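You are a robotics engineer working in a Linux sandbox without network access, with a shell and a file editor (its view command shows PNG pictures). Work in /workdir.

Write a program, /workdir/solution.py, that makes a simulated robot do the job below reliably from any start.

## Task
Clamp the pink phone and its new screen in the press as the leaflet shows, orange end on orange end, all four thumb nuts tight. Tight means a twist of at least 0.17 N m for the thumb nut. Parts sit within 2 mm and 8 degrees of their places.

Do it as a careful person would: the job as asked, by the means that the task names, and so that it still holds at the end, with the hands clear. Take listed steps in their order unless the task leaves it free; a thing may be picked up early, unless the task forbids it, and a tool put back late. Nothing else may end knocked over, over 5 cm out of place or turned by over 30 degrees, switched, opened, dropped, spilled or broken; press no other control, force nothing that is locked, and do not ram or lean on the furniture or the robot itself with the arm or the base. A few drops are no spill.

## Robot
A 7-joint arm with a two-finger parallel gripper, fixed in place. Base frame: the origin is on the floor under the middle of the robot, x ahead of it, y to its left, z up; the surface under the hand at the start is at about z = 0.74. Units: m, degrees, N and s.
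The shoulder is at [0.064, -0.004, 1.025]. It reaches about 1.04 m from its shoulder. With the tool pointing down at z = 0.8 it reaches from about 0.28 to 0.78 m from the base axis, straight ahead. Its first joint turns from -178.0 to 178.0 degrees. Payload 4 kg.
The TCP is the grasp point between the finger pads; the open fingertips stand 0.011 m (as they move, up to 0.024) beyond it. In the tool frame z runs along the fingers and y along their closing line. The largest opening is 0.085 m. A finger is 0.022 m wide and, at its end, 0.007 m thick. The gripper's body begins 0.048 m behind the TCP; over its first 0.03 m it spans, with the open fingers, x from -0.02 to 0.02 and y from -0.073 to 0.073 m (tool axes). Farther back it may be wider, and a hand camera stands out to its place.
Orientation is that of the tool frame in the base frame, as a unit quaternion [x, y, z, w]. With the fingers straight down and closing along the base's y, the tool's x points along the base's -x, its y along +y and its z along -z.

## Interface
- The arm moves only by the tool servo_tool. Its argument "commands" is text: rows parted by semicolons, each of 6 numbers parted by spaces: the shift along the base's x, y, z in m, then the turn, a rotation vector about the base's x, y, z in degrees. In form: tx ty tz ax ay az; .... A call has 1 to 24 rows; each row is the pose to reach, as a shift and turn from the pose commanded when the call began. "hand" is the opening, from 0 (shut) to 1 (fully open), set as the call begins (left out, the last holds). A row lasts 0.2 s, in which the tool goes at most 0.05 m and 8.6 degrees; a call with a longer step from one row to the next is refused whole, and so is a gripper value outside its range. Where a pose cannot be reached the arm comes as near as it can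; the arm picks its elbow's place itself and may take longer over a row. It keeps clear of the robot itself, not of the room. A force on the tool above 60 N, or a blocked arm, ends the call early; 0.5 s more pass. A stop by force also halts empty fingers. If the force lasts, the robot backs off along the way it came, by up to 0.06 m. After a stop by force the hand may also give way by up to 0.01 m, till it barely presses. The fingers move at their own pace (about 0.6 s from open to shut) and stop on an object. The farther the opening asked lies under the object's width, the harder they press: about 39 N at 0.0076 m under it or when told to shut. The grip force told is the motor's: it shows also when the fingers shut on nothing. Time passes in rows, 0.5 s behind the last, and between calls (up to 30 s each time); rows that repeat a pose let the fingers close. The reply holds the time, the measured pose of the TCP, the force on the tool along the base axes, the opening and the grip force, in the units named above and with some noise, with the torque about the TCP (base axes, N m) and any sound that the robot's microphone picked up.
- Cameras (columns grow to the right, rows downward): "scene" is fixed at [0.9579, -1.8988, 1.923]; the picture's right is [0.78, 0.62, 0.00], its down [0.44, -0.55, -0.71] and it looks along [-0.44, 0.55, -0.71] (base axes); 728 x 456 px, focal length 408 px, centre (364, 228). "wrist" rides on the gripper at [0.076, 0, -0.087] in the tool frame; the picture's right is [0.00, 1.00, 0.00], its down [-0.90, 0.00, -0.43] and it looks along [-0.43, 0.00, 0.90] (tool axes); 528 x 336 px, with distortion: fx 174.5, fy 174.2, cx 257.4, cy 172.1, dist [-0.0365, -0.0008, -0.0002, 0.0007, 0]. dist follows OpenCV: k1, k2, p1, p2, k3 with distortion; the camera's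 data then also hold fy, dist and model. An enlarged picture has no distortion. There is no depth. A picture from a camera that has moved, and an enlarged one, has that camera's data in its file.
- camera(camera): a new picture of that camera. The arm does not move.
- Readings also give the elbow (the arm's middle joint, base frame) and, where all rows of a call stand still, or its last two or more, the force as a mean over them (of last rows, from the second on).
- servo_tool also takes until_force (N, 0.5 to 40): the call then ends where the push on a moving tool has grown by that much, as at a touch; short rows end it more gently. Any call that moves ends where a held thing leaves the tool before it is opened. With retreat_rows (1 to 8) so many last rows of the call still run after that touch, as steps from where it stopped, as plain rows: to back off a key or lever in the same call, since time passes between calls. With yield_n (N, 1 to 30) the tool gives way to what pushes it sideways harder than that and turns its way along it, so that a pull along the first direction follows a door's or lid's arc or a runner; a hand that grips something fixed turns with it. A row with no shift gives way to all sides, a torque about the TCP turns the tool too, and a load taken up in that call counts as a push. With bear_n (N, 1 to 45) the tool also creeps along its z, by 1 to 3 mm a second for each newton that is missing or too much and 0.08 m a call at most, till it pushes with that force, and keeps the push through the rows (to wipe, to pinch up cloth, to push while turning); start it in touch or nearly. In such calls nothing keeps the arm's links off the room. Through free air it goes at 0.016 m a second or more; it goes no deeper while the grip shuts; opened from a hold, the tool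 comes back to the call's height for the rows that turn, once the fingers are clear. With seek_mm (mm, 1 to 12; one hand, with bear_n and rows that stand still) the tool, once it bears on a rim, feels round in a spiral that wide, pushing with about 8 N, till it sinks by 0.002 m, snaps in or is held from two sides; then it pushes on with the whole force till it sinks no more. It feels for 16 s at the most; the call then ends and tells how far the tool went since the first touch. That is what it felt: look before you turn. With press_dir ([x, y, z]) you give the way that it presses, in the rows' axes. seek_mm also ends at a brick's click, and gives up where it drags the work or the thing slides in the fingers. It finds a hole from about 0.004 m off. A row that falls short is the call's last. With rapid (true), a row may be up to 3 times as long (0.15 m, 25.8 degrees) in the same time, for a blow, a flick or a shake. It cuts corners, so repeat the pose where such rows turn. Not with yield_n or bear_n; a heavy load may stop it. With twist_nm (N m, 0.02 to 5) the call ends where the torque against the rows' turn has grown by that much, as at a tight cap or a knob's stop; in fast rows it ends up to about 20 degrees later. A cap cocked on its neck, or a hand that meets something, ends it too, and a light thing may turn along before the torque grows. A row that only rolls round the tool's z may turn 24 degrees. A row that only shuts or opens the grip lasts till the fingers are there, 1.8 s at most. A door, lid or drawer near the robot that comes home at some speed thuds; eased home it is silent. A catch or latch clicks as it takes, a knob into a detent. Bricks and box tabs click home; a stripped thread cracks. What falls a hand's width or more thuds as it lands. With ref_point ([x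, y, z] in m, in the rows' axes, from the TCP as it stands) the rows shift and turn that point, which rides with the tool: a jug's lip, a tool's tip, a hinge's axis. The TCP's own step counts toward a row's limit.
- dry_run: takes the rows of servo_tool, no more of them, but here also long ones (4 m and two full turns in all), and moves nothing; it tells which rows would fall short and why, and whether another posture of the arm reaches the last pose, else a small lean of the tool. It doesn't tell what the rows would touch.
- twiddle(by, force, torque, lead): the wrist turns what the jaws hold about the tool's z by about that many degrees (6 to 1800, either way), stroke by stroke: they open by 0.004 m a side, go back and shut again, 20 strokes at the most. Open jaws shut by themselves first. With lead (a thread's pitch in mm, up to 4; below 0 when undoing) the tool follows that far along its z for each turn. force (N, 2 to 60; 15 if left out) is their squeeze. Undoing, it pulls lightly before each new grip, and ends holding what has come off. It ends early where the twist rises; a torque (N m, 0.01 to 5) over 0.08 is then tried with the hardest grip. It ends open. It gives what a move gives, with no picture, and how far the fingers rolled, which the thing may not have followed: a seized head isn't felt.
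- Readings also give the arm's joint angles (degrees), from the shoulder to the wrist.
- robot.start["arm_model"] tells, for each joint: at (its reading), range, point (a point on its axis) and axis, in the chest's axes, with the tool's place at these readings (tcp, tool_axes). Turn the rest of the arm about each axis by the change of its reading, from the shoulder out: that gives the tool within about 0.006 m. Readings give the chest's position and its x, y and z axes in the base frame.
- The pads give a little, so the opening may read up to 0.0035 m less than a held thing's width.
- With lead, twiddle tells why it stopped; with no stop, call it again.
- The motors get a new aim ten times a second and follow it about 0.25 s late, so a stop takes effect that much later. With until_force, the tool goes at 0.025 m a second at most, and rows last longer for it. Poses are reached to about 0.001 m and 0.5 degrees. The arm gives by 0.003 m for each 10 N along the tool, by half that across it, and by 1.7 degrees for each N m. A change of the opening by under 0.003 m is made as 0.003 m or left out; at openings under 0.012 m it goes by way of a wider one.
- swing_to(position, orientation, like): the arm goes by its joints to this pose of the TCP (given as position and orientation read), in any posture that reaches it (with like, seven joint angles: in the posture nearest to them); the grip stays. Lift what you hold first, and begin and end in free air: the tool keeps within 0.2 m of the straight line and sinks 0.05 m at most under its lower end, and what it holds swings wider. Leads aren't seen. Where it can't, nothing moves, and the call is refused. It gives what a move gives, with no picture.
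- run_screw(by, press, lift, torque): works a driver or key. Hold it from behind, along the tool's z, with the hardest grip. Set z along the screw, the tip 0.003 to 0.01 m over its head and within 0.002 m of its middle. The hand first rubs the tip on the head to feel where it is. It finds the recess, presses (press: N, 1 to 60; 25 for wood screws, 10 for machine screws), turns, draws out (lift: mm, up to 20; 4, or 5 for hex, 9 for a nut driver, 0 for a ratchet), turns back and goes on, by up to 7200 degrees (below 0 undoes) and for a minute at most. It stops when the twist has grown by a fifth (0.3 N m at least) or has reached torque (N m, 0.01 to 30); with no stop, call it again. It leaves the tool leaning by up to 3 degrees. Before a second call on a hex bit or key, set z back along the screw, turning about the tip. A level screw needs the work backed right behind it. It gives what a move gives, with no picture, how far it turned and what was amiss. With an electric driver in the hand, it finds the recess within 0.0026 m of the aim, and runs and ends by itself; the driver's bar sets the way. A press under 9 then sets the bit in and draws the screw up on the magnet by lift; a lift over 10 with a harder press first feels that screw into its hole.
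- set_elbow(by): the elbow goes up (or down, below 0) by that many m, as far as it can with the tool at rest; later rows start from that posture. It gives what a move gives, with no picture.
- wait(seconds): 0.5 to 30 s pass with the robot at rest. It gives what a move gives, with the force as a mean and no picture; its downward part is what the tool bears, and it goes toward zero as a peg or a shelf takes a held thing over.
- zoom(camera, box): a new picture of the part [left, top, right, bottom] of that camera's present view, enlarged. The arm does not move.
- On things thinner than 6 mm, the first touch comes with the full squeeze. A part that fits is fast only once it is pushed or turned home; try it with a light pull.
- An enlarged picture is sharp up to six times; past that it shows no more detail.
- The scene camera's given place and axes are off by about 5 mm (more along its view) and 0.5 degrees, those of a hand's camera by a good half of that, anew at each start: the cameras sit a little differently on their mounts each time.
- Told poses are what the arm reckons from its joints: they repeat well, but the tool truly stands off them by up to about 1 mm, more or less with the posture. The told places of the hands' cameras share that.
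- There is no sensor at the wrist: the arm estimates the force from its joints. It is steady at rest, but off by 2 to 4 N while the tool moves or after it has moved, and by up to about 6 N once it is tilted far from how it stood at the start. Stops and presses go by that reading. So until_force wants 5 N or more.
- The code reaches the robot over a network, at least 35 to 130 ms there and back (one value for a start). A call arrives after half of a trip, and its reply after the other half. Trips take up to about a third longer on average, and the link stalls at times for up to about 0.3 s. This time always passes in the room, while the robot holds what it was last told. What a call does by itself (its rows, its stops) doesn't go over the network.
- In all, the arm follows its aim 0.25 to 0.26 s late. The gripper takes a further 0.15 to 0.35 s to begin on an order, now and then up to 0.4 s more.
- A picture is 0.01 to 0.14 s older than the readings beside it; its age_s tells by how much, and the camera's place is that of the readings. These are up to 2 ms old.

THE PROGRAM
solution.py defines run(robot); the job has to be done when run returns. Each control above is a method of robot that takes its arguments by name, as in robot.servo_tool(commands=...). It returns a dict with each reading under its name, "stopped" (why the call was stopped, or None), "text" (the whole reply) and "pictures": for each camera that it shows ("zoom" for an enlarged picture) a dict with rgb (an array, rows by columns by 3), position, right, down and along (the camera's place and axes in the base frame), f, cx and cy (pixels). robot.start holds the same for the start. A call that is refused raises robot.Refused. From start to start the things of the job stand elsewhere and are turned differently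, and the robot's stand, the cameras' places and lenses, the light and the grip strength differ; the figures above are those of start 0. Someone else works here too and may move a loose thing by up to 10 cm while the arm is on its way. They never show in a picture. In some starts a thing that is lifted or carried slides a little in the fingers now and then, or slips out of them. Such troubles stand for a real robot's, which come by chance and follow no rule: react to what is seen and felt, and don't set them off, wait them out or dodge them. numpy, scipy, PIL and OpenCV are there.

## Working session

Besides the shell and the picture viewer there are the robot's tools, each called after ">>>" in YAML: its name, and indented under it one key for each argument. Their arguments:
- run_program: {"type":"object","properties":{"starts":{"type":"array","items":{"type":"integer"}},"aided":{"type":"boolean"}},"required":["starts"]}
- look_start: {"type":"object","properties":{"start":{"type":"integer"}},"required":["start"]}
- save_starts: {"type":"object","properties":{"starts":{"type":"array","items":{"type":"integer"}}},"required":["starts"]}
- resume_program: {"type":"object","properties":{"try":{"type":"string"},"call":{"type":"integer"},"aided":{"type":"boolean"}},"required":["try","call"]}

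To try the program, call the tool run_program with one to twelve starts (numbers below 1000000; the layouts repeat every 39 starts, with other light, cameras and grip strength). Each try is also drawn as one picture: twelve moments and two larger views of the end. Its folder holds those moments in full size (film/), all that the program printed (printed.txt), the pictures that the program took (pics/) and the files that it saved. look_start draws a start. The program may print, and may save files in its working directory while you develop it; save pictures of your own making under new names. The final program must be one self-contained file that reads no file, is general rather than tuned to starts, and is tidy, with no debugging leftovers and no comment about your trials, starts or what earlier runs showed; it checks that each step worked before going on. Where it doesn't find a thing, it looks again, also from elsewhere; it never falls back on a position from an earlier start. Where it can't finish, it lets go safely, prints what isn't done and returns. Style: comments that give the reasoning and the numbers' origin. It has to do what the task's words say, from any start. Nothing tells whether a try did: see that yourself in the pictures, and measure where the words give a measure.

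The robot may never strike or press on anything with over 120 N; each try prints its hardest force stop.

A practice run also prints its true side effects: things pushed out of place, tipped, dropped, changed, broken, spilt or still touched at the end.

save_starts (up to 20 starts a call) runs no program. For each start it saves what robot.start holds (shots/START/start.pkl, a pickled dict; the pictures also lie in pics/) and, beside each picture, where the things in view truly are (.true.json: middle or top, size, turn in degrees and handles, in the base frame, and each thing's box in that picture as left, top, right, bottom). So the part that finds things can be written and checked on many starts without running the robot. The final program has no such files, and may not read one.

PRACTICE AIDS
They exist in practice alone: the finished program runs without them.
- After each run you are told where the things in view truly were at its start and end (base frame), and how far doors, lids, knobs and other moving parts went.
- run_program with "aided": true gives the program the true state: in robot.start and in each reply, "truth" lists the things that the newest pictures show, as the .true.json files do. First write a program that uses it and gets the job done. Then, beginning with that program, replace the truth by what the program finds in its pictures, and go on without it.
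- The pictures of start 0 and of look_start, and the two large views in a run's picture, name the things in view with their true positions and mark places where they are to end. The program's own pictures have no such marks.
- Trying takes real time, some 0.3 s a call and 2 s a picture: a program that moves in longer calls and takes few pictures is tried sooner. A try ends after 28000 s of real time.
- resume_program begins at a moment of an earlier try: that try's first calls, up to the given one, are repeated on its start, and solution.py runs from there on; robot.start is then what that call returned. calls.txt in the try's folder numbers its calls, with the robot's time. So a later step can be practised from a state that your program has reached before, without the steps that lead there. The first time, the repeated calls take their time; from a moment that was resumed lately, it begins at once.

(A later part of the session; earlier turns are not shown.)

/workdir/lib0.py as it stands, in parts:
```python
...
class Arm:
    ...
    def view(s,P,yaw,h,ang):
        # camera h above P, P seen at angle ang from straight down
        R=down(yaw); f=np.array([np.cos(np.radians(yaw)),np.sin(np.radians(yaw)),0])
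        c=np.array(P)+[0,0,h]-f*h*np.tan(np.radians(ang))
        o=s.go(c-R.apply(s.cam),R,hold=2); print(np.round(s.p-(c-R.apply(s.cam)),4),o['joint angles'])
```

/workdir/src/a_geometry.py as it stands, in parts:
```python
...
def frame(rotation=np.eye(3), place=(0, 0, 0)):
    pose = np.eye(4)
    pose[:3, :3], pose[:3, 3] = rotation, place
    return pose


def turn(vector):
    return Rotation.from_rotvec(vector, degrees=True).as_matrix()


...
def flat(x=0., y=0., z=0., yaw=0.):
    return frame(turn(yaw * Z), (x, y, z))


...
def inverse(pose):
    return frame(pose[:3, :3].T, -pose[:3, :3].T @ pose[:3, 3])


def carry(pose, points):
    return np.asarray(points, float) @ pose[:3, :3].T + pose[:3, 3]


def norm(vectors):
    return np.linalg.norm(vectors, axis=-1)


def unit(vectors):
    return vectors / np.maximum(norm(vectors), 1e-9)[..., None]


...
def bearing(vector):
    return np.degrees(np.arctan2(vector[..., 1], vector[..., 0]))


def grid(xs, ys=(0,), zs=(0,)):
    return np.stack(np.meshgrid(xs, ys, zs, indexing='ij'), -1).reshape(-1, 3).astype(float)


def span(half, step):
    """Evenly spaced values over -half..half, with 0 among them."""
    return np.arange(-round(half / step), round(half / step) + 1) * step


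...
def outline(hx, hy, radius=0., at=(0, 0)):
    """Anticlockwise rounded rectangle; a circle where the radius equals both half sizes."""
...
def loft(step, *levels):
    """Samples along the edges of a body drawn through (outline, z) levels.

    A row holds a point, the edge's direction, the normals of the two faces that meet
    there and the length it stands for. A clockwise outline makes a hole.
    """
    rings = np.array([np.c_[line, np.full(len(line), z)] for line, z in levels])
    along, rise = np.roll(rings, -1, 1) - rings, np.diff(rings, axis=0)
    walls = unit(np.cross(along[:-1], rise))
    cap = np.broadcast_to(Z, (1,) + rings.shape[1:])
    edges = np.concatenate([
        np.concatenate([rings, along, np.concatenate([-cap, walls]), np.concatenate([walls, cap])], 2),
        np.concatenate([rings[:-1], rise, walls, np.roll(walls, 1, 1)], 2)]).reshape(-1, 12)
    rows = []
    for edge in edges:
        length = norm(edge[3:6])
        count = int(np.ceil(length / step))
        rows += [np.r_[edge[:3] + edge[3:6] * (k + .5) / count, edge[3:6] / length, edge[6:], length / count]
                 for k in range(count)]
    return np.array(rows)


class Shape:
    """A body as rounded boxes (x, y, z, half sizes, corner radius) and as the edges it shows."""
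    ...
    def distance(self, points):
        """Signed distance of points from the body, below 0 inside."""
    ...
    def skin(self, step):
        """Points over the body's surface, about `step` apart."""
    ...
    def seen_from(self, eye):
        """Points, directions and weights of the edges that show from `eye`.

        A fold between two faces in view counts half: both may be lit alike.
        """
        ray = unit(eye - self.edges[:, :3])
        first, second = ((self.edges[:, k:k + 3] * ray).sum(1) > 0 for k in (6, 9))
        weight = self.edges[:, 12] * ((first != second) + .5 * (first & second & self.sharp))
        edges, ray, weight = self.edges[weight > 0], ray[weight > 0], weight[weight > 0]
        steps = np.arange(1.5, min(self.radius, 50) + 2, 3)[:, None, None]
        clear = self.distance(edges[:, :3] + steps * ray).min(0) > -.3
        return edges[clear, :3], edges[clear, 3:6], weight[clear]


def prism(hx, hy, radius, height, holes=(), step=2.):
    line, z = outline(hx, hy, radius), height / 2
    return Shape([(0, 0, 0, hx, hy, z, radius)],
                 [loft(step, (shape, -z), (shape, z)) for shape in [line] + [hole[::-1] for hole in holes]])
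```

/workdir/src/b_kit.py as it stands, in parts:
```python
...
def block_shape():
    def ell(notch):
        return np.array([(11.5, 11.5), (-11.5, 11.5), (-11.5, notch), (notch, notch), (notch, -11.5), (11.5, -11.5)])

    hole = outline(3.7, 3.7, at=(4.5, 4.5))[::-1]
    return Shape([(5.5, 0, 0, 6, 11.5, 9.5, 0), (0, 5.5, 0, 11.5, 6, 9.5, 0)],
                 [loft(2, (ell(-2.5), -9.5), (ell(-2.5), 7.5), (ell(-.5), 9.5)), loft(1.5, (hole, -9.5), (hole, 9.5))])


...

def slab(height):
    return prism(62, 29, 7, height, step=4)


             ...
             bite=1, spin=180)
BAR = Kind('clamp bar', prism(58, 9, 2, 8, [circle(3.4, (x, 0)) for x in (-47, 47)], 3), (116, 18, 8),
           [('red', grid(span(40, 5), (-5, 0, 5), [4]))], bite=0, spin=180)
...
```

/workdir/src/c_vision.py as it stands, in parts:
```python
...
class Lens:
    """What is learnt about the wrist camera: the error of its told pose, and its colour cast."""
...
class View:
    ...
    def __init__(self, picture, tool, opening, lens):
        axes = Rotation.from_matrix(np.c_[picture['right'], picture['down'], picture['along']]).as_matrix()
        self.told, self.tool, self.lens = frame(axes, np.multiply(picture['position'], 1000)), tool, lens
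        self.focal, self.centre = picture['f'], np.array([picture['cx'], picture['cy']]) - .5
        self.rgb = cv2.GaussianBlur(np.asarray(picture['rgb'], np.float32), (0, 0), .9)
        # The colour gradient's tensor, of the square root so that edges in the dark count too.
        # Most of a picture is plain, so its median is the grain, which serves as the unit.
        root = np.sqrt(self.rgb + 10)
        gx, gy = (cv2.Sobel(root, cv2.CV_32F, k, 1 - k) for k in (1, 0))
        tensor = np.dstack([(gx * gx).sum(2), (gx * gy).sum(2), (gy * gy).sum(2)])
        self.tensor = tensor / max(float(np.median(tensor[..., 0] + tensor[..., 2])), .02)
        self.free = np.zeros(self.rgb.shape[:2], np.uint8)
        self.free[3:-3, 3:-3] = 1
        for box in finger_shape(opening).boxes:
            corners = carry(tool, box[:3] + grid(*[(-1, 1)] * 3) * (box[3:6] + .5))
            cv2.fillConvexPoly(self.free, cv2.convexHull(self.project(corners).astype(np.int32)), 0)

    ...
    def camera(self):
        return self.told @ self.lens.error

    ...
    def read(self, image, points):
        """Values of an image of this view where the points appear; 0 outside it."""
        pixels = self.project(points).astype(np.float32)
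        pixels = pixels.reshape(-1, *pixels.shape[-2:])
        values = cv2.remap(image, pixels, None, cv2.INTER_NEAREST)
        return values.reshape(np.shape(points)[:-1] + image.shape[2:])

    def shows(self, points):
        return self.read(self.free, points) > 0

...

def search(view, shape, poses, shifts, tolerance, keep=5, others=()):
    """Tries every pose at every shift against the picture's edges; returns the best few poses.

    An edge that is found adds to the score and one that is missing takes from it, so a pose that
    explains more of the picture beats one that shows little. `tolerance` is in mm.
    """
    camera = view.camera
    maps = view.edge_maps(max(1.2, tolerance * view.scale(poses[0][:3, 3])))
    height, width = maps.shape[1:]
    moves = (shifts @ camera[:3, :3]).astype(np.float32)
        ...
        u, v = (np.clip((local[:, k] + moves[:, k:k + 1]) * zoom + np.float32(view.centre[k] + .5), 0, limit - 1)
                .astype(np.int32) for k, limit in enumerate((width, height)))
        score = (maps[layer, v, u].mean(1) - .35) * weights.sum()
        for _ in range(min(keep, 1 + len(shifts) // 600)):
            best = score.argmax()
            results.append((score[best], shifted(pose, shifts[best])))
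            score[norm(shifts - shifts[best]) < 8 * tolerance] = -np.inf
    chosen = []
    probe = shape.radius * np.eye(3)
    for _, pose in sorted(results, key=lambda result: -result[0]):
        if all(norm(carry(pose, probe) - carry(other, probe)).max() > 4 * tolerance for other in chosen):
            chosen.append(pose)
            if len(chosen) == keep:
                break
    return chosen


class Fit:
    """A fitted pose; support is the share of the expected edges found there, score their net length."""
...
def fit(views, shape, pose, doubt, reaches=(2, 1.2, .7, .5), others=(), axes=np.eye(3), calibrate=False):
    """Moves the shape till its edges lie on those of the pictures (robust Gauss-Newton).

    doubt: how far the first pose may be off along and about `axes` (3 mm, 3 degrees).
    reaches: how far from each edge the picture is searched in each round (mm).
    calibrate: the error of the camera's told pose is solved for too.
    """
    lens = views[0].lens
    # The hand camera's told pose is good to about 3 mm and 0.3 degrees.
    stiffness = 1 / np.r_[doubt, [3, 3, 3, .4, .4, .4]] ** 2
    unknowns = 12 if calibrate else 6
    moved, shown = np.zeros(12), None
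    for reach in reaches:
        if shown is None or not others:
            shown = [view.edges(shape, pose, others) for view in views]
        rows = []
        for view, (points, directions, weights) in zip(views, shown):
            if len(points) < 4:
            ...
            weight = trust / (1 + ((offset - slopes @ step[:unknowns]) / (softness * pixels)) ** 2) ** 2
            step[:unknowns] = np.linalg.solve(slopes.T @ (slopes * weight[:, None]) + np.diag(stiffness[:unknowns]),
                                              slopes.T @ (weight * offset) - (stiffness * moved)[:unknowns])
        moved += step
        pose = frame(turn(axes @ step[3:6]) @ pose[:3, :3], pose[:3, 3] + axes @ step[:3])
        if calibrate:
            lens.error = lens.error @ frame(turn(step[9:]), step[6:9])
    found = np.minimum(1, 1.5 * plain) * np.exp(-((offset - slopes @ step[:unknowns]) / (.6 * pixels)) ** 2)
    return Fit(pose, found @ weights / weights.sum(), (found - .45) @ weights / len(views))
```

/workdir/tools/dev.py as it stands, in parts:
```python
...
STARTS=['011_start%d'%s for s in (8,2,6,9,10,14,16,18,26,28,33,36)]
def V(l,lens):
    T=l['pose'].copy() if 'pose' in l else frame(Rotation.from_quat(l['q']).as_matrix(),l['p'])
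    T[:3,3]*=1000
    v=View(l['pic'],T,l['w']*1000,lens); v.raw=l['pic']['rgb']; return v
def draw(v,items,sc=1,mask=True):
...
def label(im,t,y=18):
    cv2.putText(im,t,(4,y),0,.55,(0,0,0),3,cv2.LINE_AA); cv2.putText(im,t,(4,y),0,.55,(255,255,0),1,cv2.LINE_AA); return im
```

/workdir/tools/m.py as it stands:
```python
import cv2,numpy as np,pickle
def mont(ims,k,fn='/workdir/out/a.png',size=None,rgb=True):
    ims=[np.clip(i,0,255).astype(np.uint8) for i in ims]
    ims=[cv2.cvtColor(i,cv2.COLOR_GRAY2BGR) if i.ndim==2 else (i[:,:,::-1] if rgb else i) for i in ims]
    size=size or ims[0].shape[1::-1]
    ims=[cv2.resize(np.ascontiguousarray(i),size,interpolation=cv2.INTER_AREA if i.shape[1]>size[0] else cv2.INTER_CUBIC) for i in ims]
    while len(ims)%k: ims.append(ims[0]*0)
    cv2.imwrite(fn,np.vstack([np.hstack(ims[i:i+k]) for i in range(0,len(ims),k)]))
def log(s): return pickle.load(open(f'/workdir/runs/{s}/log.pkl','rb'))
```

View /workdir/out/a.png

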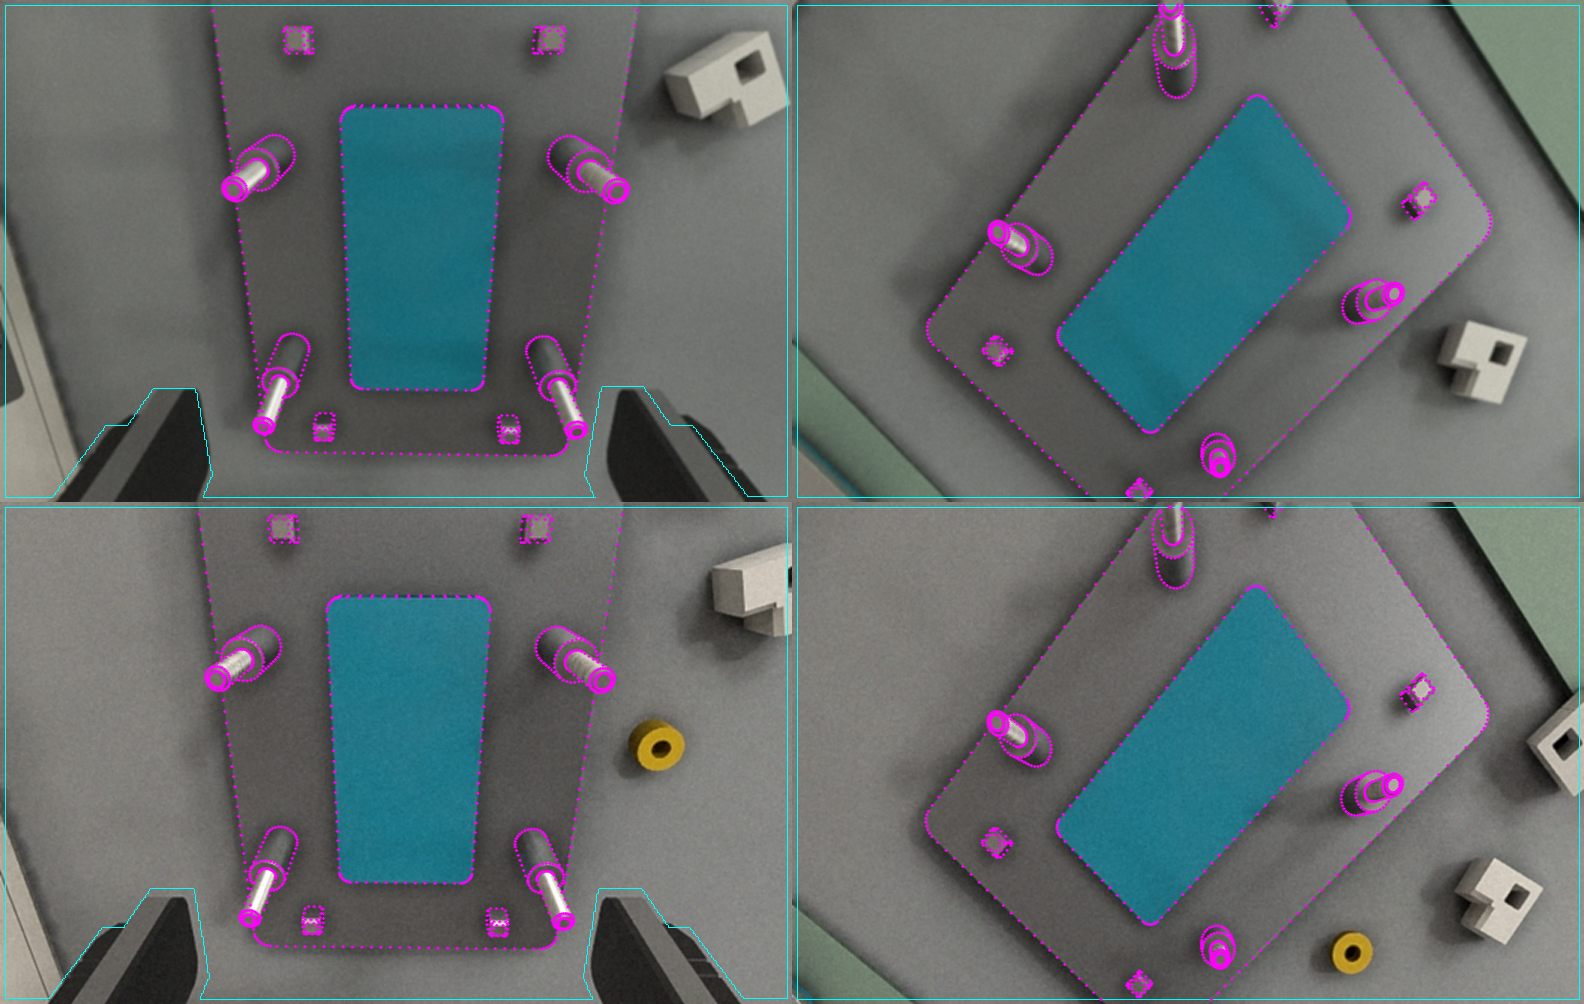

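```bash
cd /workdir; sed -i 's/# The hand camera.s told pose is good to about 3 mm and 0.3 degrees./# The told pose of a hand camera is good to about 3 mm (more along its view) and 0.3 degrees./; s/\[3, 3, 3, .4, .4, .4\]/[3, 3, 5, .4, .4, .4]/' src/c_vision.py
cat > src/d_finding.py <<'E'


# ---------------------------------------------------------------- finding things

def painted(view, kind, pose):
    """The share of the part's marks that have their colour (of the worst colour)."""
    eye = carry(inverse(pose), view.camera[:3, 3])
    shares = []
    for colour, points in kind.paint:
        if not kind.long:  # small parts may lie any way up, so their whole near side is read
            points = kind.skin[kind.shape.distance(kind.skin + 2 * unit(eye - kind.skin)) > .8] * .8
        points = carry(pose, points)
        points = points[view.shows(points)]
        shares.append(view.read(view.colour(colour), points).mean() if len(points) else .5)
    return min(shares)


def attitudes(kind, tumbled=False):
    """The ways a part may lie: flat, leaning on something or, after a fall, on any side."""
    if kind.long:
        return [turn(yaw * Z) for yaw in range(0, 180, 4)]
    leans = [np.eye(3)] + [turn(lean * turn(way * Z) @ X) for lean, ways in ((15, 6), (32, 12))
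                           for way in np.arange(ways) * 360 / ways]
    if kind.spin == 0:
        return leans + [turn(lean * turn(way * Z) @ X) for lean in (50, 70, 90) * tumbled for way in range(0, 360, 15)]
    sides = [turn(lean * axis) for axis in (X, Y) for lean in (-115, -90, -65, 65, 90, 115)] \
        + [turn(180 * X), turn(90 * unit(Y - X))]
    return [turn(yaw * Z) @ lean for lean in leans + sides * tumbled for yaw in range(0, 360, 10)]


def settle(views, kind, poses, doubt, others=(), axes=np.eye(3), reaches=(2.5, 1.5, 1, .7, .5)):
    """Fits the part from each first guess and returns the best fit whose colours are right."""
    best = Fit(poses[0] if len(poses) else None)
    for pose in poses:
        found = fit(views, kind.shape, pose, doubt, reaches, others, axes)
        if found.score > best.score:
            # A long part's outline does not tell its ends apart; its orange tab does.
            ends = [found.pose, found.pose @ flat(yaw=180)][:1 + kind.long]
            shares = [np.mean([painted(view, kind, end) for view in views]) for end in ends]
            if max(shares) > .4:
                best = Fit(ends[int(np.argmax(shares))], found.support, found.score)
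    return best


def close_fit(view, kind, near, tumbled=False, others=()):
    """The pose of a part whose middle is within some 8 mm of the pose `near`."""
    across_view = grid(span(8, 1.3), span(8, 1.3)) @ view.camera[:3, :3].T
    if kind.long:
        poses = [near @ frame(turn((roll, pitch, yaw))) for roll, pitch, yaw in
                 grid(span(24, 12) if tumbled else [0], span(24, 8) if tumbled else [0], span(8, 2))]
        doubt = (5, 5, 5) + ((8, 8, 3) if tumbled else (1, 1, 3))
    else:
        poses, doubt = [frame(way, near[:3, 3]) for way in attitudes(kind, tumbled)], (4, 4, 6, 12, 12, 12)
    return settle([view], kind, search(view, kind.shape, poses, across_view, 1.3, 8), doubt, others)


def plan_view(view, image, level, step):
    """An image of this view as seen from straight above on the plane z = level, and its cells' places."""
    eye = view.camera[:3, 3]
    height, width = view.free.shape
    rays = np.c_[(grid((0, width), (0, height))[:, :2] - view.centre) / view.focal, np.ones(4)] @ view.camera[:3, :3].T
    corners = eye + rays * ((level - eye[2]) / np.minimum(rays[:, 2:], -.5))
    xs, ys = (np.arange(low, high, step) for low, high in zip(corners.min(0)[:2], corners.max(0)[:2]))
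    places = grid(xs, ys, [level]).reshape(len(xs), len(ys), 3)
    return view.read(image, places), places


def disc_mean(image, inner, outer):
    reach = np.arange(-int(outer), int(outer) + 1)
    radius = np.hypot(reach[:, None], reach)
    kernel = ((radius >= inner) & (radius <= outer)).astype(np.float32)
    return cv2.filter2D(image.astype(np.float32), -1, kernel / kernel.sum())


def spot_small(view, kind, table):
    """Patches of the part's colour and size that stand out from what is round them."""
    step, radius = 1.5, kind.size[0] / 2
    level = table + 2 + kind.size[2] * .7
    mask, places = plan_view(view, view.colour(kind.paint[0][0]), level, step)
    seen = view.shows(places)
    if kind is not BUFFER:
        # Black and white are told against the surroundings: the arm's own shadow lies over the bench.
        value = view.read((view.rgb / view.lens.white).mean(2), places)
        value[~seen] = np.median(value[seen])
        around = cv2.medianBlur(np.clip(value, 0, 255).astype(np.uint8), 41) + 1.
        mask = mask * (value > 1.13 * around if kind is BLOCK else value < .68 * around)
    mask = mask * seen
    merit = disc_mean(mask, 0, .9 * radius / step) - disc_mean(mask, (radius + 5) / step, (radius + 12) / step)
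    merit *= disc_mean(seen, 0, (radius + 1) / step) > .97
    poses = []
    while merit.max() > .3:
        place = places[np.unravel_index(merit.argmax(), merit.shape)]
        merit[norm(places - place) < 1.6 * radius] = 0
        eye = view.camera[:3, 3]
        poses.append(frame(place=place + (place - eye) * (.2 * kind.size[2]) / (eye[2] - level)))
    return poses


def spot_long(view, kind, table):
    """Outlines of the part's size, tried wherever its main colour fills enough of the ground."""
    level = table + RISER_HEIGHT + kind.size[2] / 2 - 3
    colour = kind.paint[-1 if kind is PHONE else 0][0]
    mask, places = plan_view(view, view.colour(colour) & view.free, level, 3)
    if kind is PHONE:  # its middle is mixed, but lies 50 mm from its orange tab
        likely = disc_mean(mask, 13, 20) > .01
    else:
        likely = disc_mean(mask, 0, .4 * kind.size[1] / 3) > .5
    if not likely.any():
        return []
    shifts = places[likely]
    middle = shifts.mean(0)
    return search(view, kind.shape, [frame(way, middle) for way in attitudes(kind)], shifts - middle, 2.5, 6)


def spot(view, kind, table):
    """All parts of this kind that show in a wide view, as fits."""
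    fits = []
    for pose in (spot_long if kind.long else spot_small)(view, kind, table):
        if kind.long:
            found = settle([view], kind, [pose], (5, 5, 4, 2, 2, 4), reaches=(4, 3, 2, 1.5))
            whole = view.shows(carry(found.pose, kind.skin)).mean() > .8
        else:
            guesses = search(view, kind.shape, [frame(way, pose[:3, 3]) for way in attitudes(kind)[::1 + (kind is BLOCK) * 2]],
                             grid(span(4.5, 1.5), span(4.5, 1.5)), 1.5, 3)
            found, whole = settle([view], kind, guesses, (3, 3, 2, 8, 8, 12), reaches=(2.5, 2, 1.5)), True
        if whole and found.score > -np.inf and all(norm(found.pose[:3, 3] - f.pose[:3, 3]) > kind.size[1] * .7 for f in fits):
            fits.append(found)
    return fits
E
cat >> tools/dev.py <<'E'
KINDS={'corner block':BLOCK,'thumb nut':NUT,'spring buffer':BUFFER,'clamp bar':BAR,'open pink phone':PHONE,'new glass screen':SCREEN,'pressure plate':PLATE}
def setup(s):
    L=log(s); lens=Lens(); e,press=pickle.load(open('/workdir/out/cal.pkl','rb'))[s]; lens.error=e
    v=V(L[0],lens); c=np.median(v.read(v.rgb,carry(press,grid(span(90,6),(-75,-55,55,75)))),0); lens.white=(c/c.mean()).astype(np.float32)
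    return L,lens,press
def tilt(T): return float(arc(T[2,2]))
E
cat > tools/t_close.py <<'E'
from dev import *
rng=np.random.default_rng(0); ims=[]; rows=[]
for s in STARTS[int(sys.argv[1]):int(sys.argv[2])]:
    L,lens,press=setup(s); print(s,lens.white)
    for i,l in enumerate(L):
        if not isinstance(l['tag'],dict): continue
        t=l['tag']; kind=KINDS[t['name']]; c=np.array(t['centre'])*1000
        if i and L[i-1]['tag'] is t: continue
        v=V(l,lens); t0=time.time()
        near=flat(*(c+rng.uniform(-4,4,3)),t['yaw']+rng.uniform(-4,4))
        f=close_fit(v,kind,near); dt=time.time()-t0
        f2=f
        if L[i+1]['tag'] is t: f2=fit([v,V(L[i+1],lens)],kind.shape,f.pose,(3,3,5,8,8,8),(1.5,1,.7,.5))
        d=f.pose[:3,3]-c; d2=f2.pose[:3,3]-c; dy=(bearing(f.pose[:3,0])-t['yaw']+180)%360-180 if kind.spin else 0
        rows.append((kind.name,*d,*d2,tilt(f.pose)-t['tilt'],tilt(f2.pose)-t['tilt'],f.support,f2.support,painted(v,kind,f.pose),dt))
        if norm(d2[:2])>2.5 or abs(d[2])>3 or abs(tilt(f.pose)-t['tilt'])>5 or f.support<.6 or (abs(dy)>5 and kind.spin==360):
            print(s,i,kind.name,d,d2,round(dy),t['tilt'],round(tilt(f.pose),1),round(tilt(f2.pose),1),round(f.support,2),round(f2.support,2))
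            ims.append(label(draw(v,[(kind.shape,f.pose)]),f'{s} {i}'))
for k in KINDS.values():
    r=np.array([x[1:] for x in rows if x[0]==k.name]); print(k.name,len(r),'\n med',np.median(r,0),'\n min',r.min(0),'\n max',r.max(0))
if ims: mont(ims[:16],4,size=(480,305))
E
cd tools; time python3 t_close.py 0 12
```

```text
011_start8 [1.01 1.01 0.98]
011_start8 18 thumb nut [2.59 0.75 0.68] [2.02 0.07 1.23] 0 0 6.3 1.0 0.86 0.62
011_start8 20 buffer [ 1.16 -0.56  3.38] [ 1.1  -0.28  0.86] 0 0 2.8 0.7 0.88 0.81
011_start8 26 buffer [1.05 0.3  3.05] [0.81 0.11 1.1 ] 0 0 8.4 0.4 0.89 0.85
011_start8 34 corner block [ 1.04 -0.3   3.36] [ 1.44 -0.23  0.68] 0 24 24.6 24.4 0.84 0.67
011_start8 36 thumb nut [-0.53  0.09  8.52] [-0.47  0.08  8.1 ] 0 30 2.4 2.3 0.69 0.43
011_start8 38 corner block [ 1.34 -0.5   3.57] [ 1.34 -0.5   3.57] 0 0 0.5 0.5 0.82 0.82
011_start8 39 corner block [ 1.34 -0.17  3.89] [ 1.07 -0.07  1.83] 0 0 4.0 0.2 0.81 0.81
011_start2 [1.02 1.01 0.97]
011_start2 26 thumb nut [ 1.04 -0.1   0.92] [0.45 0.05 0.09] 0 0 7.8 2.0 0.85 0.73
011_start2 30 buffer [0.85 0.87 2.38] [0.75 0.66 0.46] 0 0 6.4 0.2 0.95 0.89
011_start6 [1.01 1.   0.99]
011_start6 20 buffer [-1.04  0.81  1.75] [-1.25 -0.06  0.21] 0 0 6.8 0.5 0.94 0.61
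011_start6 26 clamp bar [-2.44  1.46 -0.88] [-2.42  1.38 -0.21] 0 0 1.1 1.3 0.94 0.84
011_start6 29 buffer [-1.26  1.56  1.8 ] [-1.47  0.87 -0.5 ] 0 0 6.3 0.3 0.94 0.65
011_start6 39 thumb nut [-1.35  1.13  1.28] [-1.16  0.35  0.69] 0 0 5.1 1.0 0.9 0.73
011_start9 [0.98 1.01 1.01]
011_start9 16 thumb nut [-0.74 -0.65  1.41] [-1.17 -0.39  0.18] 0 0 6.7 1.5 0.85 0.73
011_start9 33 thumb nut [-0.81  0.84 -0.32] [-0.44  0.51  0.41] 0 24 16.4 21.3 0.72 0.64
011_start9 35 thumb nut [-1.36  0.59  7.45] [-1.43  0.61  5.63] 0 35 7.7 7.8 0.72 0.42
011_start10 [0.98 1.02 1.  ]
011_start10 16 buffer [-1.8   0.4   0.62] [-1.   -0.32  0.11] 0 0 6.4 0.7 0.88 0.65
011_start10 18 thumb nut [ 0.05 -0.6   0.95] [-0.83 -0.55  0.68] 0 0 9.0 1.2 0.8 0.62
011_start10 35 corner block [-1.13  1.2   2.64] [-1.43  0.45  1.27] 0 0 5.7 0.1 0.78 0.79
011_start10 45 phone [  1.13   1.08 -11.7 ] [  1.21   0.48 -11.44] 0 0 0.2 2.3 0.94 0.59
011_start10 47 corner block [-1.16  1.05  3.07] [-0.97  0.58  0.83] 0 0 4.6 0.1 0.9 0.82
011_start14 [0.98 1.01 1.01]
011_start14 18 corner block [1.7  0.45 2.66] [2.02 0.62 1.74] 0 0 5.1 0.2 0.88 0.67
011_start14 24 thumb nut [1.65 0.12 1.01] [1.19 0.18 0.41] 0 0 6.2 1.5 0.86 0.75
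011_start14 26 buffer [0.88 0.43 1.71] [0.71 0.57 0.1 ] 0 0 5.0 0.2 0.96 0.93
011_start14 37 thumb nut [0.25 1.04 1.14] [ 0.06  0.45 -0.06] 0 0 7.3 2.2 0.89 0.68
011_start16 [1.02 1.01 0.97]
011_start16 22 corner block [1.83 0.3  2.66] [0.84 0.26 1.11] 1 0 8.1 0.5 0.74 0.77
011_start16 28 thumb nut [-1.06 -0.43 13.17] [-1.06 -0.43 13.17] 0 0 16.3 16.3 0.75 0.75
011_start16 33 buffer [0.97 1.15 2.09] [1.17 0.8  0.51] 0 0 6.9 0.3 0.94 0.67
011_start16 37 buffer [1.55 0.73 1.22] [1.06 0.6  0.43] 0 0 7.2 0.4 0.94 0.9
011_start16 41 corner block [1.01 1.15 3.74] [0.26 1.   0.43] 0 0 8.4 0.6 0.82 0.68
011_start18 [1.01 1.01 0.98]
011_start18 16 thumb nut [1.28 1.93 1.99] [0.4  1.89 0.33] 0 3 8.0 4.9 0.82 0.65
011_start18 18 buffer [1.37 1.33 1.44] [1.09 1.51 0.53] 0 0 5.6 0.1 0.97 0.94
011_start18 26 thumb nut [0.04 0.98 8.51] [0.7  0.53 8.55] 0 24 7.9 14.1 0.68 0.44
011_start18 40 thumb nut [0.52 1.57 1.6 ] [-0.08  1.24  0.18] 0 0 8.3 1.7 0.86 0.68
011_start26 [1.01 1.01 0.99]
011_start26 22 thumb nut [1.25 0.84 2.09] [1.16 0.19 0.22] 0 0 10.6 3.4 0.82 0.7
011_start26 26 thumb nut [0.74 0.78 5.25] [0.74 0.78 5.25] 0 0 8.0 8.0 0.77 0.77
011_start28 [0.97 1.02 1.01]
011_start28 16 buffer [1.38 0.45 1.67] [0.87 0.14 0.71] 0 0 6.6 0.3 0.96 0.84
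011_start28 18 corner block [1.92 0.33 3.01] [1.49 0.51 0.96] 0 0 5.6 0.2 0.88 0.81
011_start28 24 thumb nut [ 2.54 -0.08 -1.02] [ 2.54 -0.08 -1.02] 0 0 8.9 8.9 0.76 0.76
011_start28 37 thumb nut [1.46 1.12 1.02] [1.65 0.74 0.36] 0 0 5.4 1.4 0.87 0.76
011_start33 [1.   1.02 0.99]
011_start33 26 corner block [-0.19  1.02  4.59] [-0.71  0.83  2.71] 0 0 8.5 3.6 0.82 0.65
011_start33 30 buffer [-1.28  0.87  1.73] [-1.71  0.71  0.32] 0 0 7.1 0.3 0.95 0.9
011_start33 42 corner block [-1.02  1.44  3.38] [-1.42  0.57  0.64] 1 0 8.5 0.4 0.83 0.77
011_start36 [1.01 1.02 0.98]
011_start36 16 thumb nut [ 0.54 -1.05 -0.17] [-0.11 -1.4  -0.84] 0 0 8.5 2.2 0.83 0.62
011_start36 18 buffer [ 0.92 -0.85  1.38] [ 0.75 -0.96 -0.12] 0 0 7.5 0.6 0.92 0.81
011_start36 24 buffer [ 0.6  -1.28  1.19] [ 0.32 -0.93  0.13] 0 0 7.4 0.1 0.92 0.89
011_start36 26 thumb nut [ 0.68 -1.97 -0.48] [ 0.29 -1.54 -0.39] 0 0 6.5 1.5 0.8 0.64
011_start36 35 thumb nut [ 1.13 -1.17 -0.23] [ 0.04 -0.74 -0.1 ] 0 0 8.4 1.1 0.83 0.63
011_start36 37 corner block [ 1.5  -0.47  4.03] [ 0.92 -0.48  0.72] 0 0 7.9 0.6 0.84 0.75
corner block 48 
 med [0.61 0.27 2.17 0.61 0.33 0.86 0.76 0.27 0.85 0.8  0.93 0.48] 
 min [-1.92 -1.8   0.92 -1.92 -1.8  -0.52 -0.1  -0.16  0.74  0.54  0.93  0.4 ] 
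 max [1.92 1.66 4.59 2.02 1.54 3.57 8.49 3.63 0.94 0.88 0.93 0.89]
thumb nut 45 
 med [0.4  0.45 1.01 0.17 0.33 0.17 3.8  1.18 0.86 0.68 1.   0.09] 
 min [ -1.39  -1.97  -1.02  -1.52  -1.54  -1.02 -27.64 -27.73   0.68   0.42   1.     0.07] 
 max [ 2.59  1.93 13.17  2.54  1.89 13.17 16.29 16.29  0.92  0.87  1.    0.16]
buffer 48 
 med [0.83 0.43 1.51 0.73 0.42 0.31 2.74 0.29 0.94 0.84 1.   0.07] 
 min [-2.84 -1.28  0.   -1.9  -1.06 -0.5   0.06  0.01  0.88  0.6   0.94  0.06] 
 max [1.62 1.56 3.38 1.46 1.51 1.97 8.41 2.94 0.97 0.95 1.   0.13]
clamp bar 24 
 med [ 0.65  0.6  -0.14  0.62  0.54  0.33  0.75  0.7   0.94  0.9   1.    0.06] 
 min [-2.44 -1.11 -0.99 -2.42 -1.07 -0.55  0.08  0.13  0.9   0.68  1.    0.05] 
 max [1.67 1.96 0.62 1.62 1.86 1.73 1.67 2.63 0.97 0.95 1.   0.12]
phone 12 
 med [0.31 0.43 1.29 0.31 0.46 1.02 0.24 0.32 0.99 0.95 1.   0.08] 
 min [ -1.69  -0.21 -11.7   -1.58  -0.02 -11.44   0.14   0.05   0.94   0.59   0.5    0.06] 
 max [1.34 1.08 1.84 1.37 1.07 1.52 0.45 2.29 0.99 0.98 1.   0.1 ]
screen 12 
 med [-0.12  0.38 -0.89 -0.04  0.34 -0.1   0.37  1.29  0.98  0.77  1.    0.07] 
 min [-1.74 -0.23 -1.5  -1.8  -0.33 -1.33  0.13  0.11  0.94  0.7   1.    0.06] 
 max [ 1.65  1.44 -0.24  1.61  1.26  0.53  0.65  2.96  0.99  0.83  1.    0.11]
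pressure plate 12 
 med [0.09 0.18 0.55 0.14 0.19 0.13 0.15 0.33 0.98 0.88 1.   0.09] 
 min [-2.28 -0.97  0.06 -2.08 -0.91 -0.13  0.07  0.09  0.93  0.82  1.    0.05] 
 max [1.4  0.9  1.27 1.55 0.87 0.86 0.63 1.34 0.99 0.96 1.   0.13]
real	0m53.494s
user	0m53.406s
sys	0m0.308s
```

View /workdir/out/a.png

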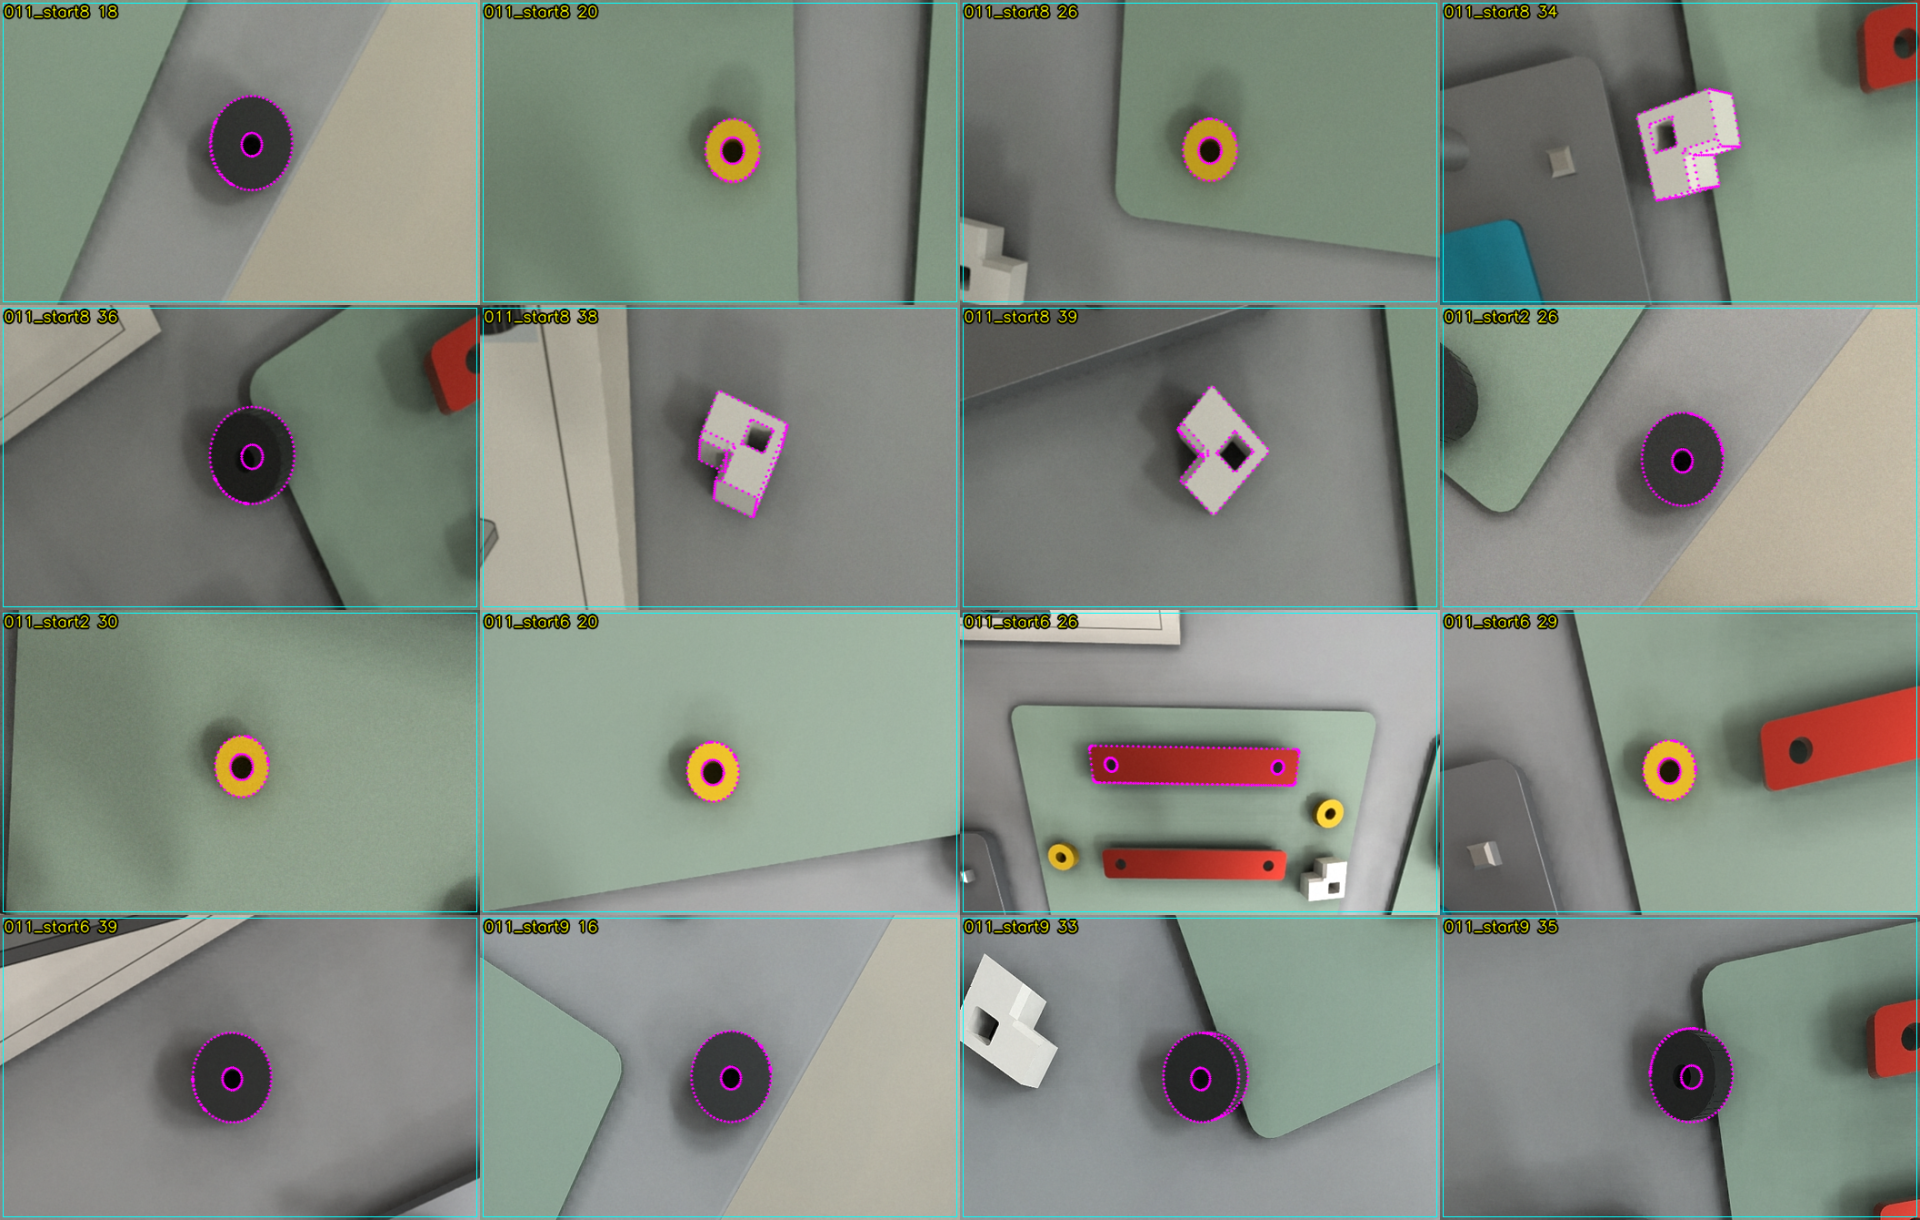

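```bash
cd /workdir; python3 - <<'E'
import re
def sub(f,a,b,n=1):
    s=open(f).read(); assert s.count(a)>=1,(f,a); open(f,'w').write(s.replace(a,b))
sub('src/a_geometry.py','''        A fold between two faces in view counts half: both may be lit alike.
        """
        ray = unit(eye - self.edges[:, :3])
        first, second = ((self.edges[:, k:k + 3] * ray).sum(1) > 0 for k in (6, 9))
        weight = self.edges[:, 12] * ((first != second) + .5 * (first & second & self.sharp))
''','''        A fold between two faces in view counts half, as both may be lit alike, and less where
        one is seen edge-on, as it then falls together with the outline. A hole's rim always shows.
        """
        ray = unit(eye - self.edges[:, :3])
        first, second = ((self.edges[:, k:k + 3] * ray).sum(1) for k in (6, 9))
        fold = self.sharp * np.clip(2.5 * np.minimum(first, second), 0, .5)
        weight = self.edges[:, 12] * np.maximum((first > 0) != (second > 0), fold)
''')
sub('src/a_geometry.py','''def prism(hx, hy, radius, height, holes=(), step=2.):
    line, z = outline(hx, hy, radius), height / 2
    return Shape([(0, 0, 0, hx, hy, z, radius)],
                 [loft(step, (shape, -z), (shape, z)) for shape in [line] + [hole[::-1] for hole in holes]])
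''','''def mark(line, z, worth=1., step=2.):
    """Edges of a hole's rim or a coloured patch on the top (z > 0) or the underside of a body."""
    edges = loft(step, (line, z), (line, z + 1))
    edges = edges[edges[:, 2] == z]
    edges[:, 6:9], edges[:, 9:12], edges[:, 12] = Z, -Z, edges[:, 12] * worth
    return edges


def prism(hx, hy, radius, height, holes=(), patches=(), step=2.):
    """A hole is short but tells a round part's lean better than its outline does, so it counts double."""
    line, z = outline(hx, hy, radius), height / 2
    return Shape([(0, 0, 0, hx, hy, z, radius)],
                 [loft(step, (line, -z), (line, z))] + [mark(hole, end, 2) for hole in holes for end in (z, -z)]
                 + [mark(patch, z, step=step) for patch in patches])
''')
sub('src/a_geometry.py',' A hole\'s rim always shows.','')
sub('src/a_geometry.py',' A clockwise outline makes a hole.','')
sub('src/b_kit.py',"hole = outline(3.7, 3.7, at=(4.5, 4.5))[::-1]","hole = outline(3.7, 3.7, at=(4.5, 4.5))")
sub('src/b_kit.py',"[loft(2, (ell(-2.5), -9.5), (ell(-2.5), 7.5), (ell(-.5), 9.5)), loft(1.5, (hole, -9.5), (hole, 9.5))])","[loft(2, (ell(-2.5), -9.5), (ell(-2.5), 7.5), (ell(-.5), 9.5)), mark(hole, 9.5), mark(hole, -9.5)])")
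sub('src/b_kit.py','''def slab(height):
    return prism(62, 29, 7, height, step=4)''','''def slab(height, *patches):
    return prism(62, 29, 7, height, patches=patches, step=4)''')
sub('src/b_kit.py',"slab(7)","slab(7, outline(58.3, 25.3, 3.5))")
sub('src/b_kit.py',"for x in (-47, 47)], 3)","for x in (-47, 47)], step=3)")
sub('src/c_vision.py',"cv2.GaussianBlur(np.asarray(picture['rgb'], np.float32), (0, 0), .9)","cv2.GaussianBlur(np.asarray(picture['rgb'], np.float32), (0, 0), np.clip(self.focal / 600, .9, 1.4))")
sub('src/c_vision.py',"(found - .45) @ weights / len(views))","(found - .45) @ weights / len(views) - 2 * stiffness[:3] @ moved[:3] ** 2)")
s=open('src/d_finding.py').read()
a=s.index('def close_fit'); b=s.index('def plan_view')
s=s[:a]+'''def close_fit(views, kind, near, tumbled=False, others=()):
    """The pose of a part whose middle is within some 8 mm of that of the pose `near`."""
    if kind.long:
        poses = [near @ frame(turn((roll, pitch, yaw))) for roll, pitch, yaw in
                 grid(span(24, 12) if tumbled else [0], span(24, 8) if tumbled else [0], span(8, 2))]
        doubt = (5, 5, 5) + ((8, 8, 3) if tumbled else (1, 1, 3))
    else:
        poses, doubt = [frame(way, near[:3, 3]) for way in attitudes(kind, tumbled)], (5, 5, 4, 12, 12, 12)
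    guesses = []
    for view in views:
        guesses += search(view, kind.shape, poses, grid(span(8, 1.3), span(8, 1.3)), 1.3, 8 // len(views) + 2)
    return settle(views, kind, guesses, doubt, others)


'''+s[b:]
open('src/d_finding.py','w').write(s)
sub('src/c_vision.py',"    probe = shape.radius * np.eye(3)\n","    probe = shape.radius * np.eye(3)[2 * round_:]\n")
sub('src/c_vision.py',"keep=5, others=()):\n    \"\"\"Tries","keep=5, others=()):\n    \"\"\"Tries")
sub('src/c_vision.py',"    probe = shape.radius * np.eye(3)[2 * round_:]\n","    probe = shape.radius * np.eye(3)\n")
sub('src/c_vision.py',"> 4 * tolerance for other","> 2.5 * tolerance for other")
s=open('tools/t_close.py').read()
s=s.replace("f=close_fit(v,kind,near)","near[2,3]=c[2]+rng.uniform(-2.5,2.5); f=close_fit([v],kind,near)").replace("f2=fit([v,V(L[i+1],lens)],kind.shape,f.pose,(3,3,5,8,8,8),(1.5,1,.7,.5))","f2=close_fit([v,V(L[i+1],lens)],kind,near)")
s=s.replace("if norm(d2[:2])>2.5 or abs(d[2])>3 or abs(tilt(f.pose)-t['tilt'])>5 or f.support<.6","if norm(d2[:2])>3 or abs(d[2])>5 or abs(tilt(f.pose)-t['tilt'])>8 or abs(tilt(f2.pose)-t['tilt'])>3.5 or f2.support<.6")
s=s.replace("ims.append(label(draw(v,[(kind.shape,f.pose)]),f'{s} {i}'))","ims+=[label(draw(w,[(kind.shape,f2.pose)]),f'{s} {i}') for w in (v,V(L[i+1],lens) if L[i+1]['tag'] is t else v)]").replace("; print(s,lens.white)","")
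open('tools/t_close.py','w').write(s)
E
cat > tools/ed.py <<'E'
def sub(f,a,b):
    f='/workdir/'+f; s=open(f).read(); assert s.count(a)==1,(f,s.count(a),a); open(f,'w').write(s.replace(a,b))
def between(f,a,b,new):
    f='/workdir/'+f; s=open(f).read(); assert s.count(a)==1,(f,s.count(a),a); i=s.index(a); j=s.index(b,i+1) if b else len(s); open(f,'w').write(s[:i]+new+s[j:])
E
cd tools; time python3 t_close.py 0 12
```

```text
011_start8 22 thumb nut [1.54 0.82 0.22] [1.46 0.07 0.92] 0 0 8.9 0.4 0.88 0.59
011_start8 36 thumb nut [ 0.94  0.51 -2.6 ] [ 1.24 -0.2   1.31] 0 30 21.7 31.2 0.57 0.46
011_start2 26 thumb nut [1.23 0.15 0.59] [0.45 0.28 0.12] 0 0 8.5 0.3 0.81 0.69
011_start2 34 thumb nut [1.23 0.72 0.61] [ 0.69  0.09 -0.08] 0 0 8.2 1.0 0.85 0.72
011_start9 29 thumb nut [-0.45  0.5   1.19] [-0.65  0.37  0.3 ] 0 0 5.2 0.2 0.84 0.56
011_start10 18 thumb nut [ 0.06 -0.57  0.83] [-0.74 -0.08  0.27] 0 0 8.8 1.7 0.77 0.6
011_start10 33 thumb nut [-0.49  0.79  0.56] [-1.07  0.23  0.22] 0 0 9.5 0.4 0.85 0.73
011_start10 39 thumb nut [0.11 0.02 0.36] [-0.67 -0.26  0.11] 0 0 9.0 0.6 0.86 0.75
011_start14 33 thumb nut [1.61 1.92 1.49] [1.54 0.6  1.58] 0 0 7.0 1.4 0.86 0.49
011_start16 28 thumb nut [1.42 0.3  0.06] [1.42 0.3  0.06] 0 0 4.1 4.1 0.71 0.71
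011_start16 39 thumb nut [1.86 0.5  1.07] [ 1.2   0.24 -0.04] 0 0 8.2 1.6 0.82 0.65
011_start18 38 thumb nut [0.57 2.01 1.  ] [0.45 1.25 0.06] 0 0 8.8 1.2 0.85 0.58
011_start26 20 thumb nut [1.13 1.51 0.86] [0.78 0.79 0.19] 0 0 8.4 0.8 0.86 0.71
011_start26 26 thumb nut [1.85 1.1  1.44] [1.85 1.1  1.44] 0 0 4.8 4.8 0.74 0.74
011_start28 31 thumb nut [1.35 1.45 1.37] [1.1  0.48 0.33] 0 0 7.8 0.6 0.84 0.6
011_start28 37 thumb nut [2.04 1.46 0.93] [1.88 0.65 0.39] 0 0 9.0 0.6 0.85 0.72
011_start33 16 thumb nut [-1.02  0.75  2.19] [-1.02  0.75  2.19] 0 0 3.7 3.7 0.87 0.87
011_start33 17 buffer [-1.48  0.85 -1.09] [-1.48  0.85 -1.09] 0 0 7.0 7.0 0.83 0.83
011_start33 28 thumb nut [-0.42  1.01  0.94] [-0.76  0.36  0.15] 0 0 8.7 1.0 0.84 0.71
011_start33 34 thumb nut [-1.38  1.44  1.12] [-1.26  0.57  0.06] 0 0 8.3 1.3 0.86 0.66
011_start36 20 corner block [-0.39 -0.27  0.95] [ 0.07 -1.08 -0.52] -1 13 13.4 13.3 0.86 0.56
011_start36 26 thumb nut [ 0.29 -0.96  0.03] [ 0.33 -1.05 -0.47] 0 0 3.3 3.8 0.78 0.65
corner block 48 
 med [0.52 0.27 2.01 0.63 0.33 0.87 0.54 0.29 0.87 0.81 0.93 0.53] 
 min [-1.89 -1.78  0.56 -1.89 -1.78 -0.52 -0.18 -0.18  0.76  0.56  0.93  0.4 ] 
 max [1.93 1.66 3.69 2.02 1.54 3.69 5.65 1.56 0.95 0.91 0.93 0.99]
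thumb nut 45 
 med [0.4  0.75 0.98 0.33 0.36 0.12 5.73 1.25 0.84 0.68 1.   0.11] 
 min [-4.43 -0.96 -2.6  -1.58 -1.41 -0.76 -8.3  -1.98  0.57  0.46  1.    0.08] 
 max [2.17 5.55 2.19 1.97 1.64 2.19 9.51 4.85 0.88 0.87 1.   0.18]
buffer 48 
 med [0.77 0.47 0.91 0.72 0.41 0.29 2.5  0.29 0.88 0.83 1.   0.1 ] 
 min [-2.84 -1.31 -1.09 -1.93 -1.03 -1.09  0.47  0.04  0.8   0.62  1.    0.08] 
 max [1.77 1.78 2.48 1.45 1.51 1.75 7.57 7.01 0.94 0.94 1.   0.17]
clamp bar 24 
 med [ 0.67  0.57 -0.19  0.66  0.5   0.3   0.59  0.79  0.93  0.89  1.    0.09] 
 min [-2.41 -1.21 -1.27 -1.68 -1.1  -0.38  0.08  0.13  0.86  0.72  1.    0.06] 
 max [1.69 1.95 0.68 1.58 1.85 1.48 1.45 1.45 0.96 0.95 1.   0.15]
phone 12 
 med [0.1  0.39 0.98 0.11 0.4  0.86 0.18 0.24 0.95 0.93 1.   0.08] 
 min [-1.68 -0.21  0.67 -1.54 -0.1   0.41  0.08  0.09  0.87  0.81  1.    0.07] 
 max [1.36 0.95 1.38 1.39 1.07 1.23 0.28 0.56 0.98 0.95 1.   0.15]
screen 12 
 med [-0.12  0.39 -0.89 -0.11  0.24 -0.04  0.39  0.61  0.98  0.78  1.    0.09] 
 min [-1.74 -0.22 -1.5  -1.79 -0.32 -1.19  0.17  0.05  0.94  0.71  1.    0.06] 
 max [ 1.67  1.43 -0.23  1.67  1.26  0.45  0.64  1.49  0.99  0.83  1.    0.15]
pressure plate 12 
 med [0.09 0.18 0.54 0.13 0.2  0.14 0.19 0.22 0.98 0.88 1.   0.08] 
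 min [-2.28 -0.97  0.06 -2.09 -0.94 -0.12  0.08  0.07  0.93  0.81  1.    0.07] 
 max [1.4  0.9  1.28 1.54 0.88 0.84 0.64 1.02 0.99 0.96 1.   0.13]
real	2m29.587s
user	2m29.467s
sys	0m0.291s
```

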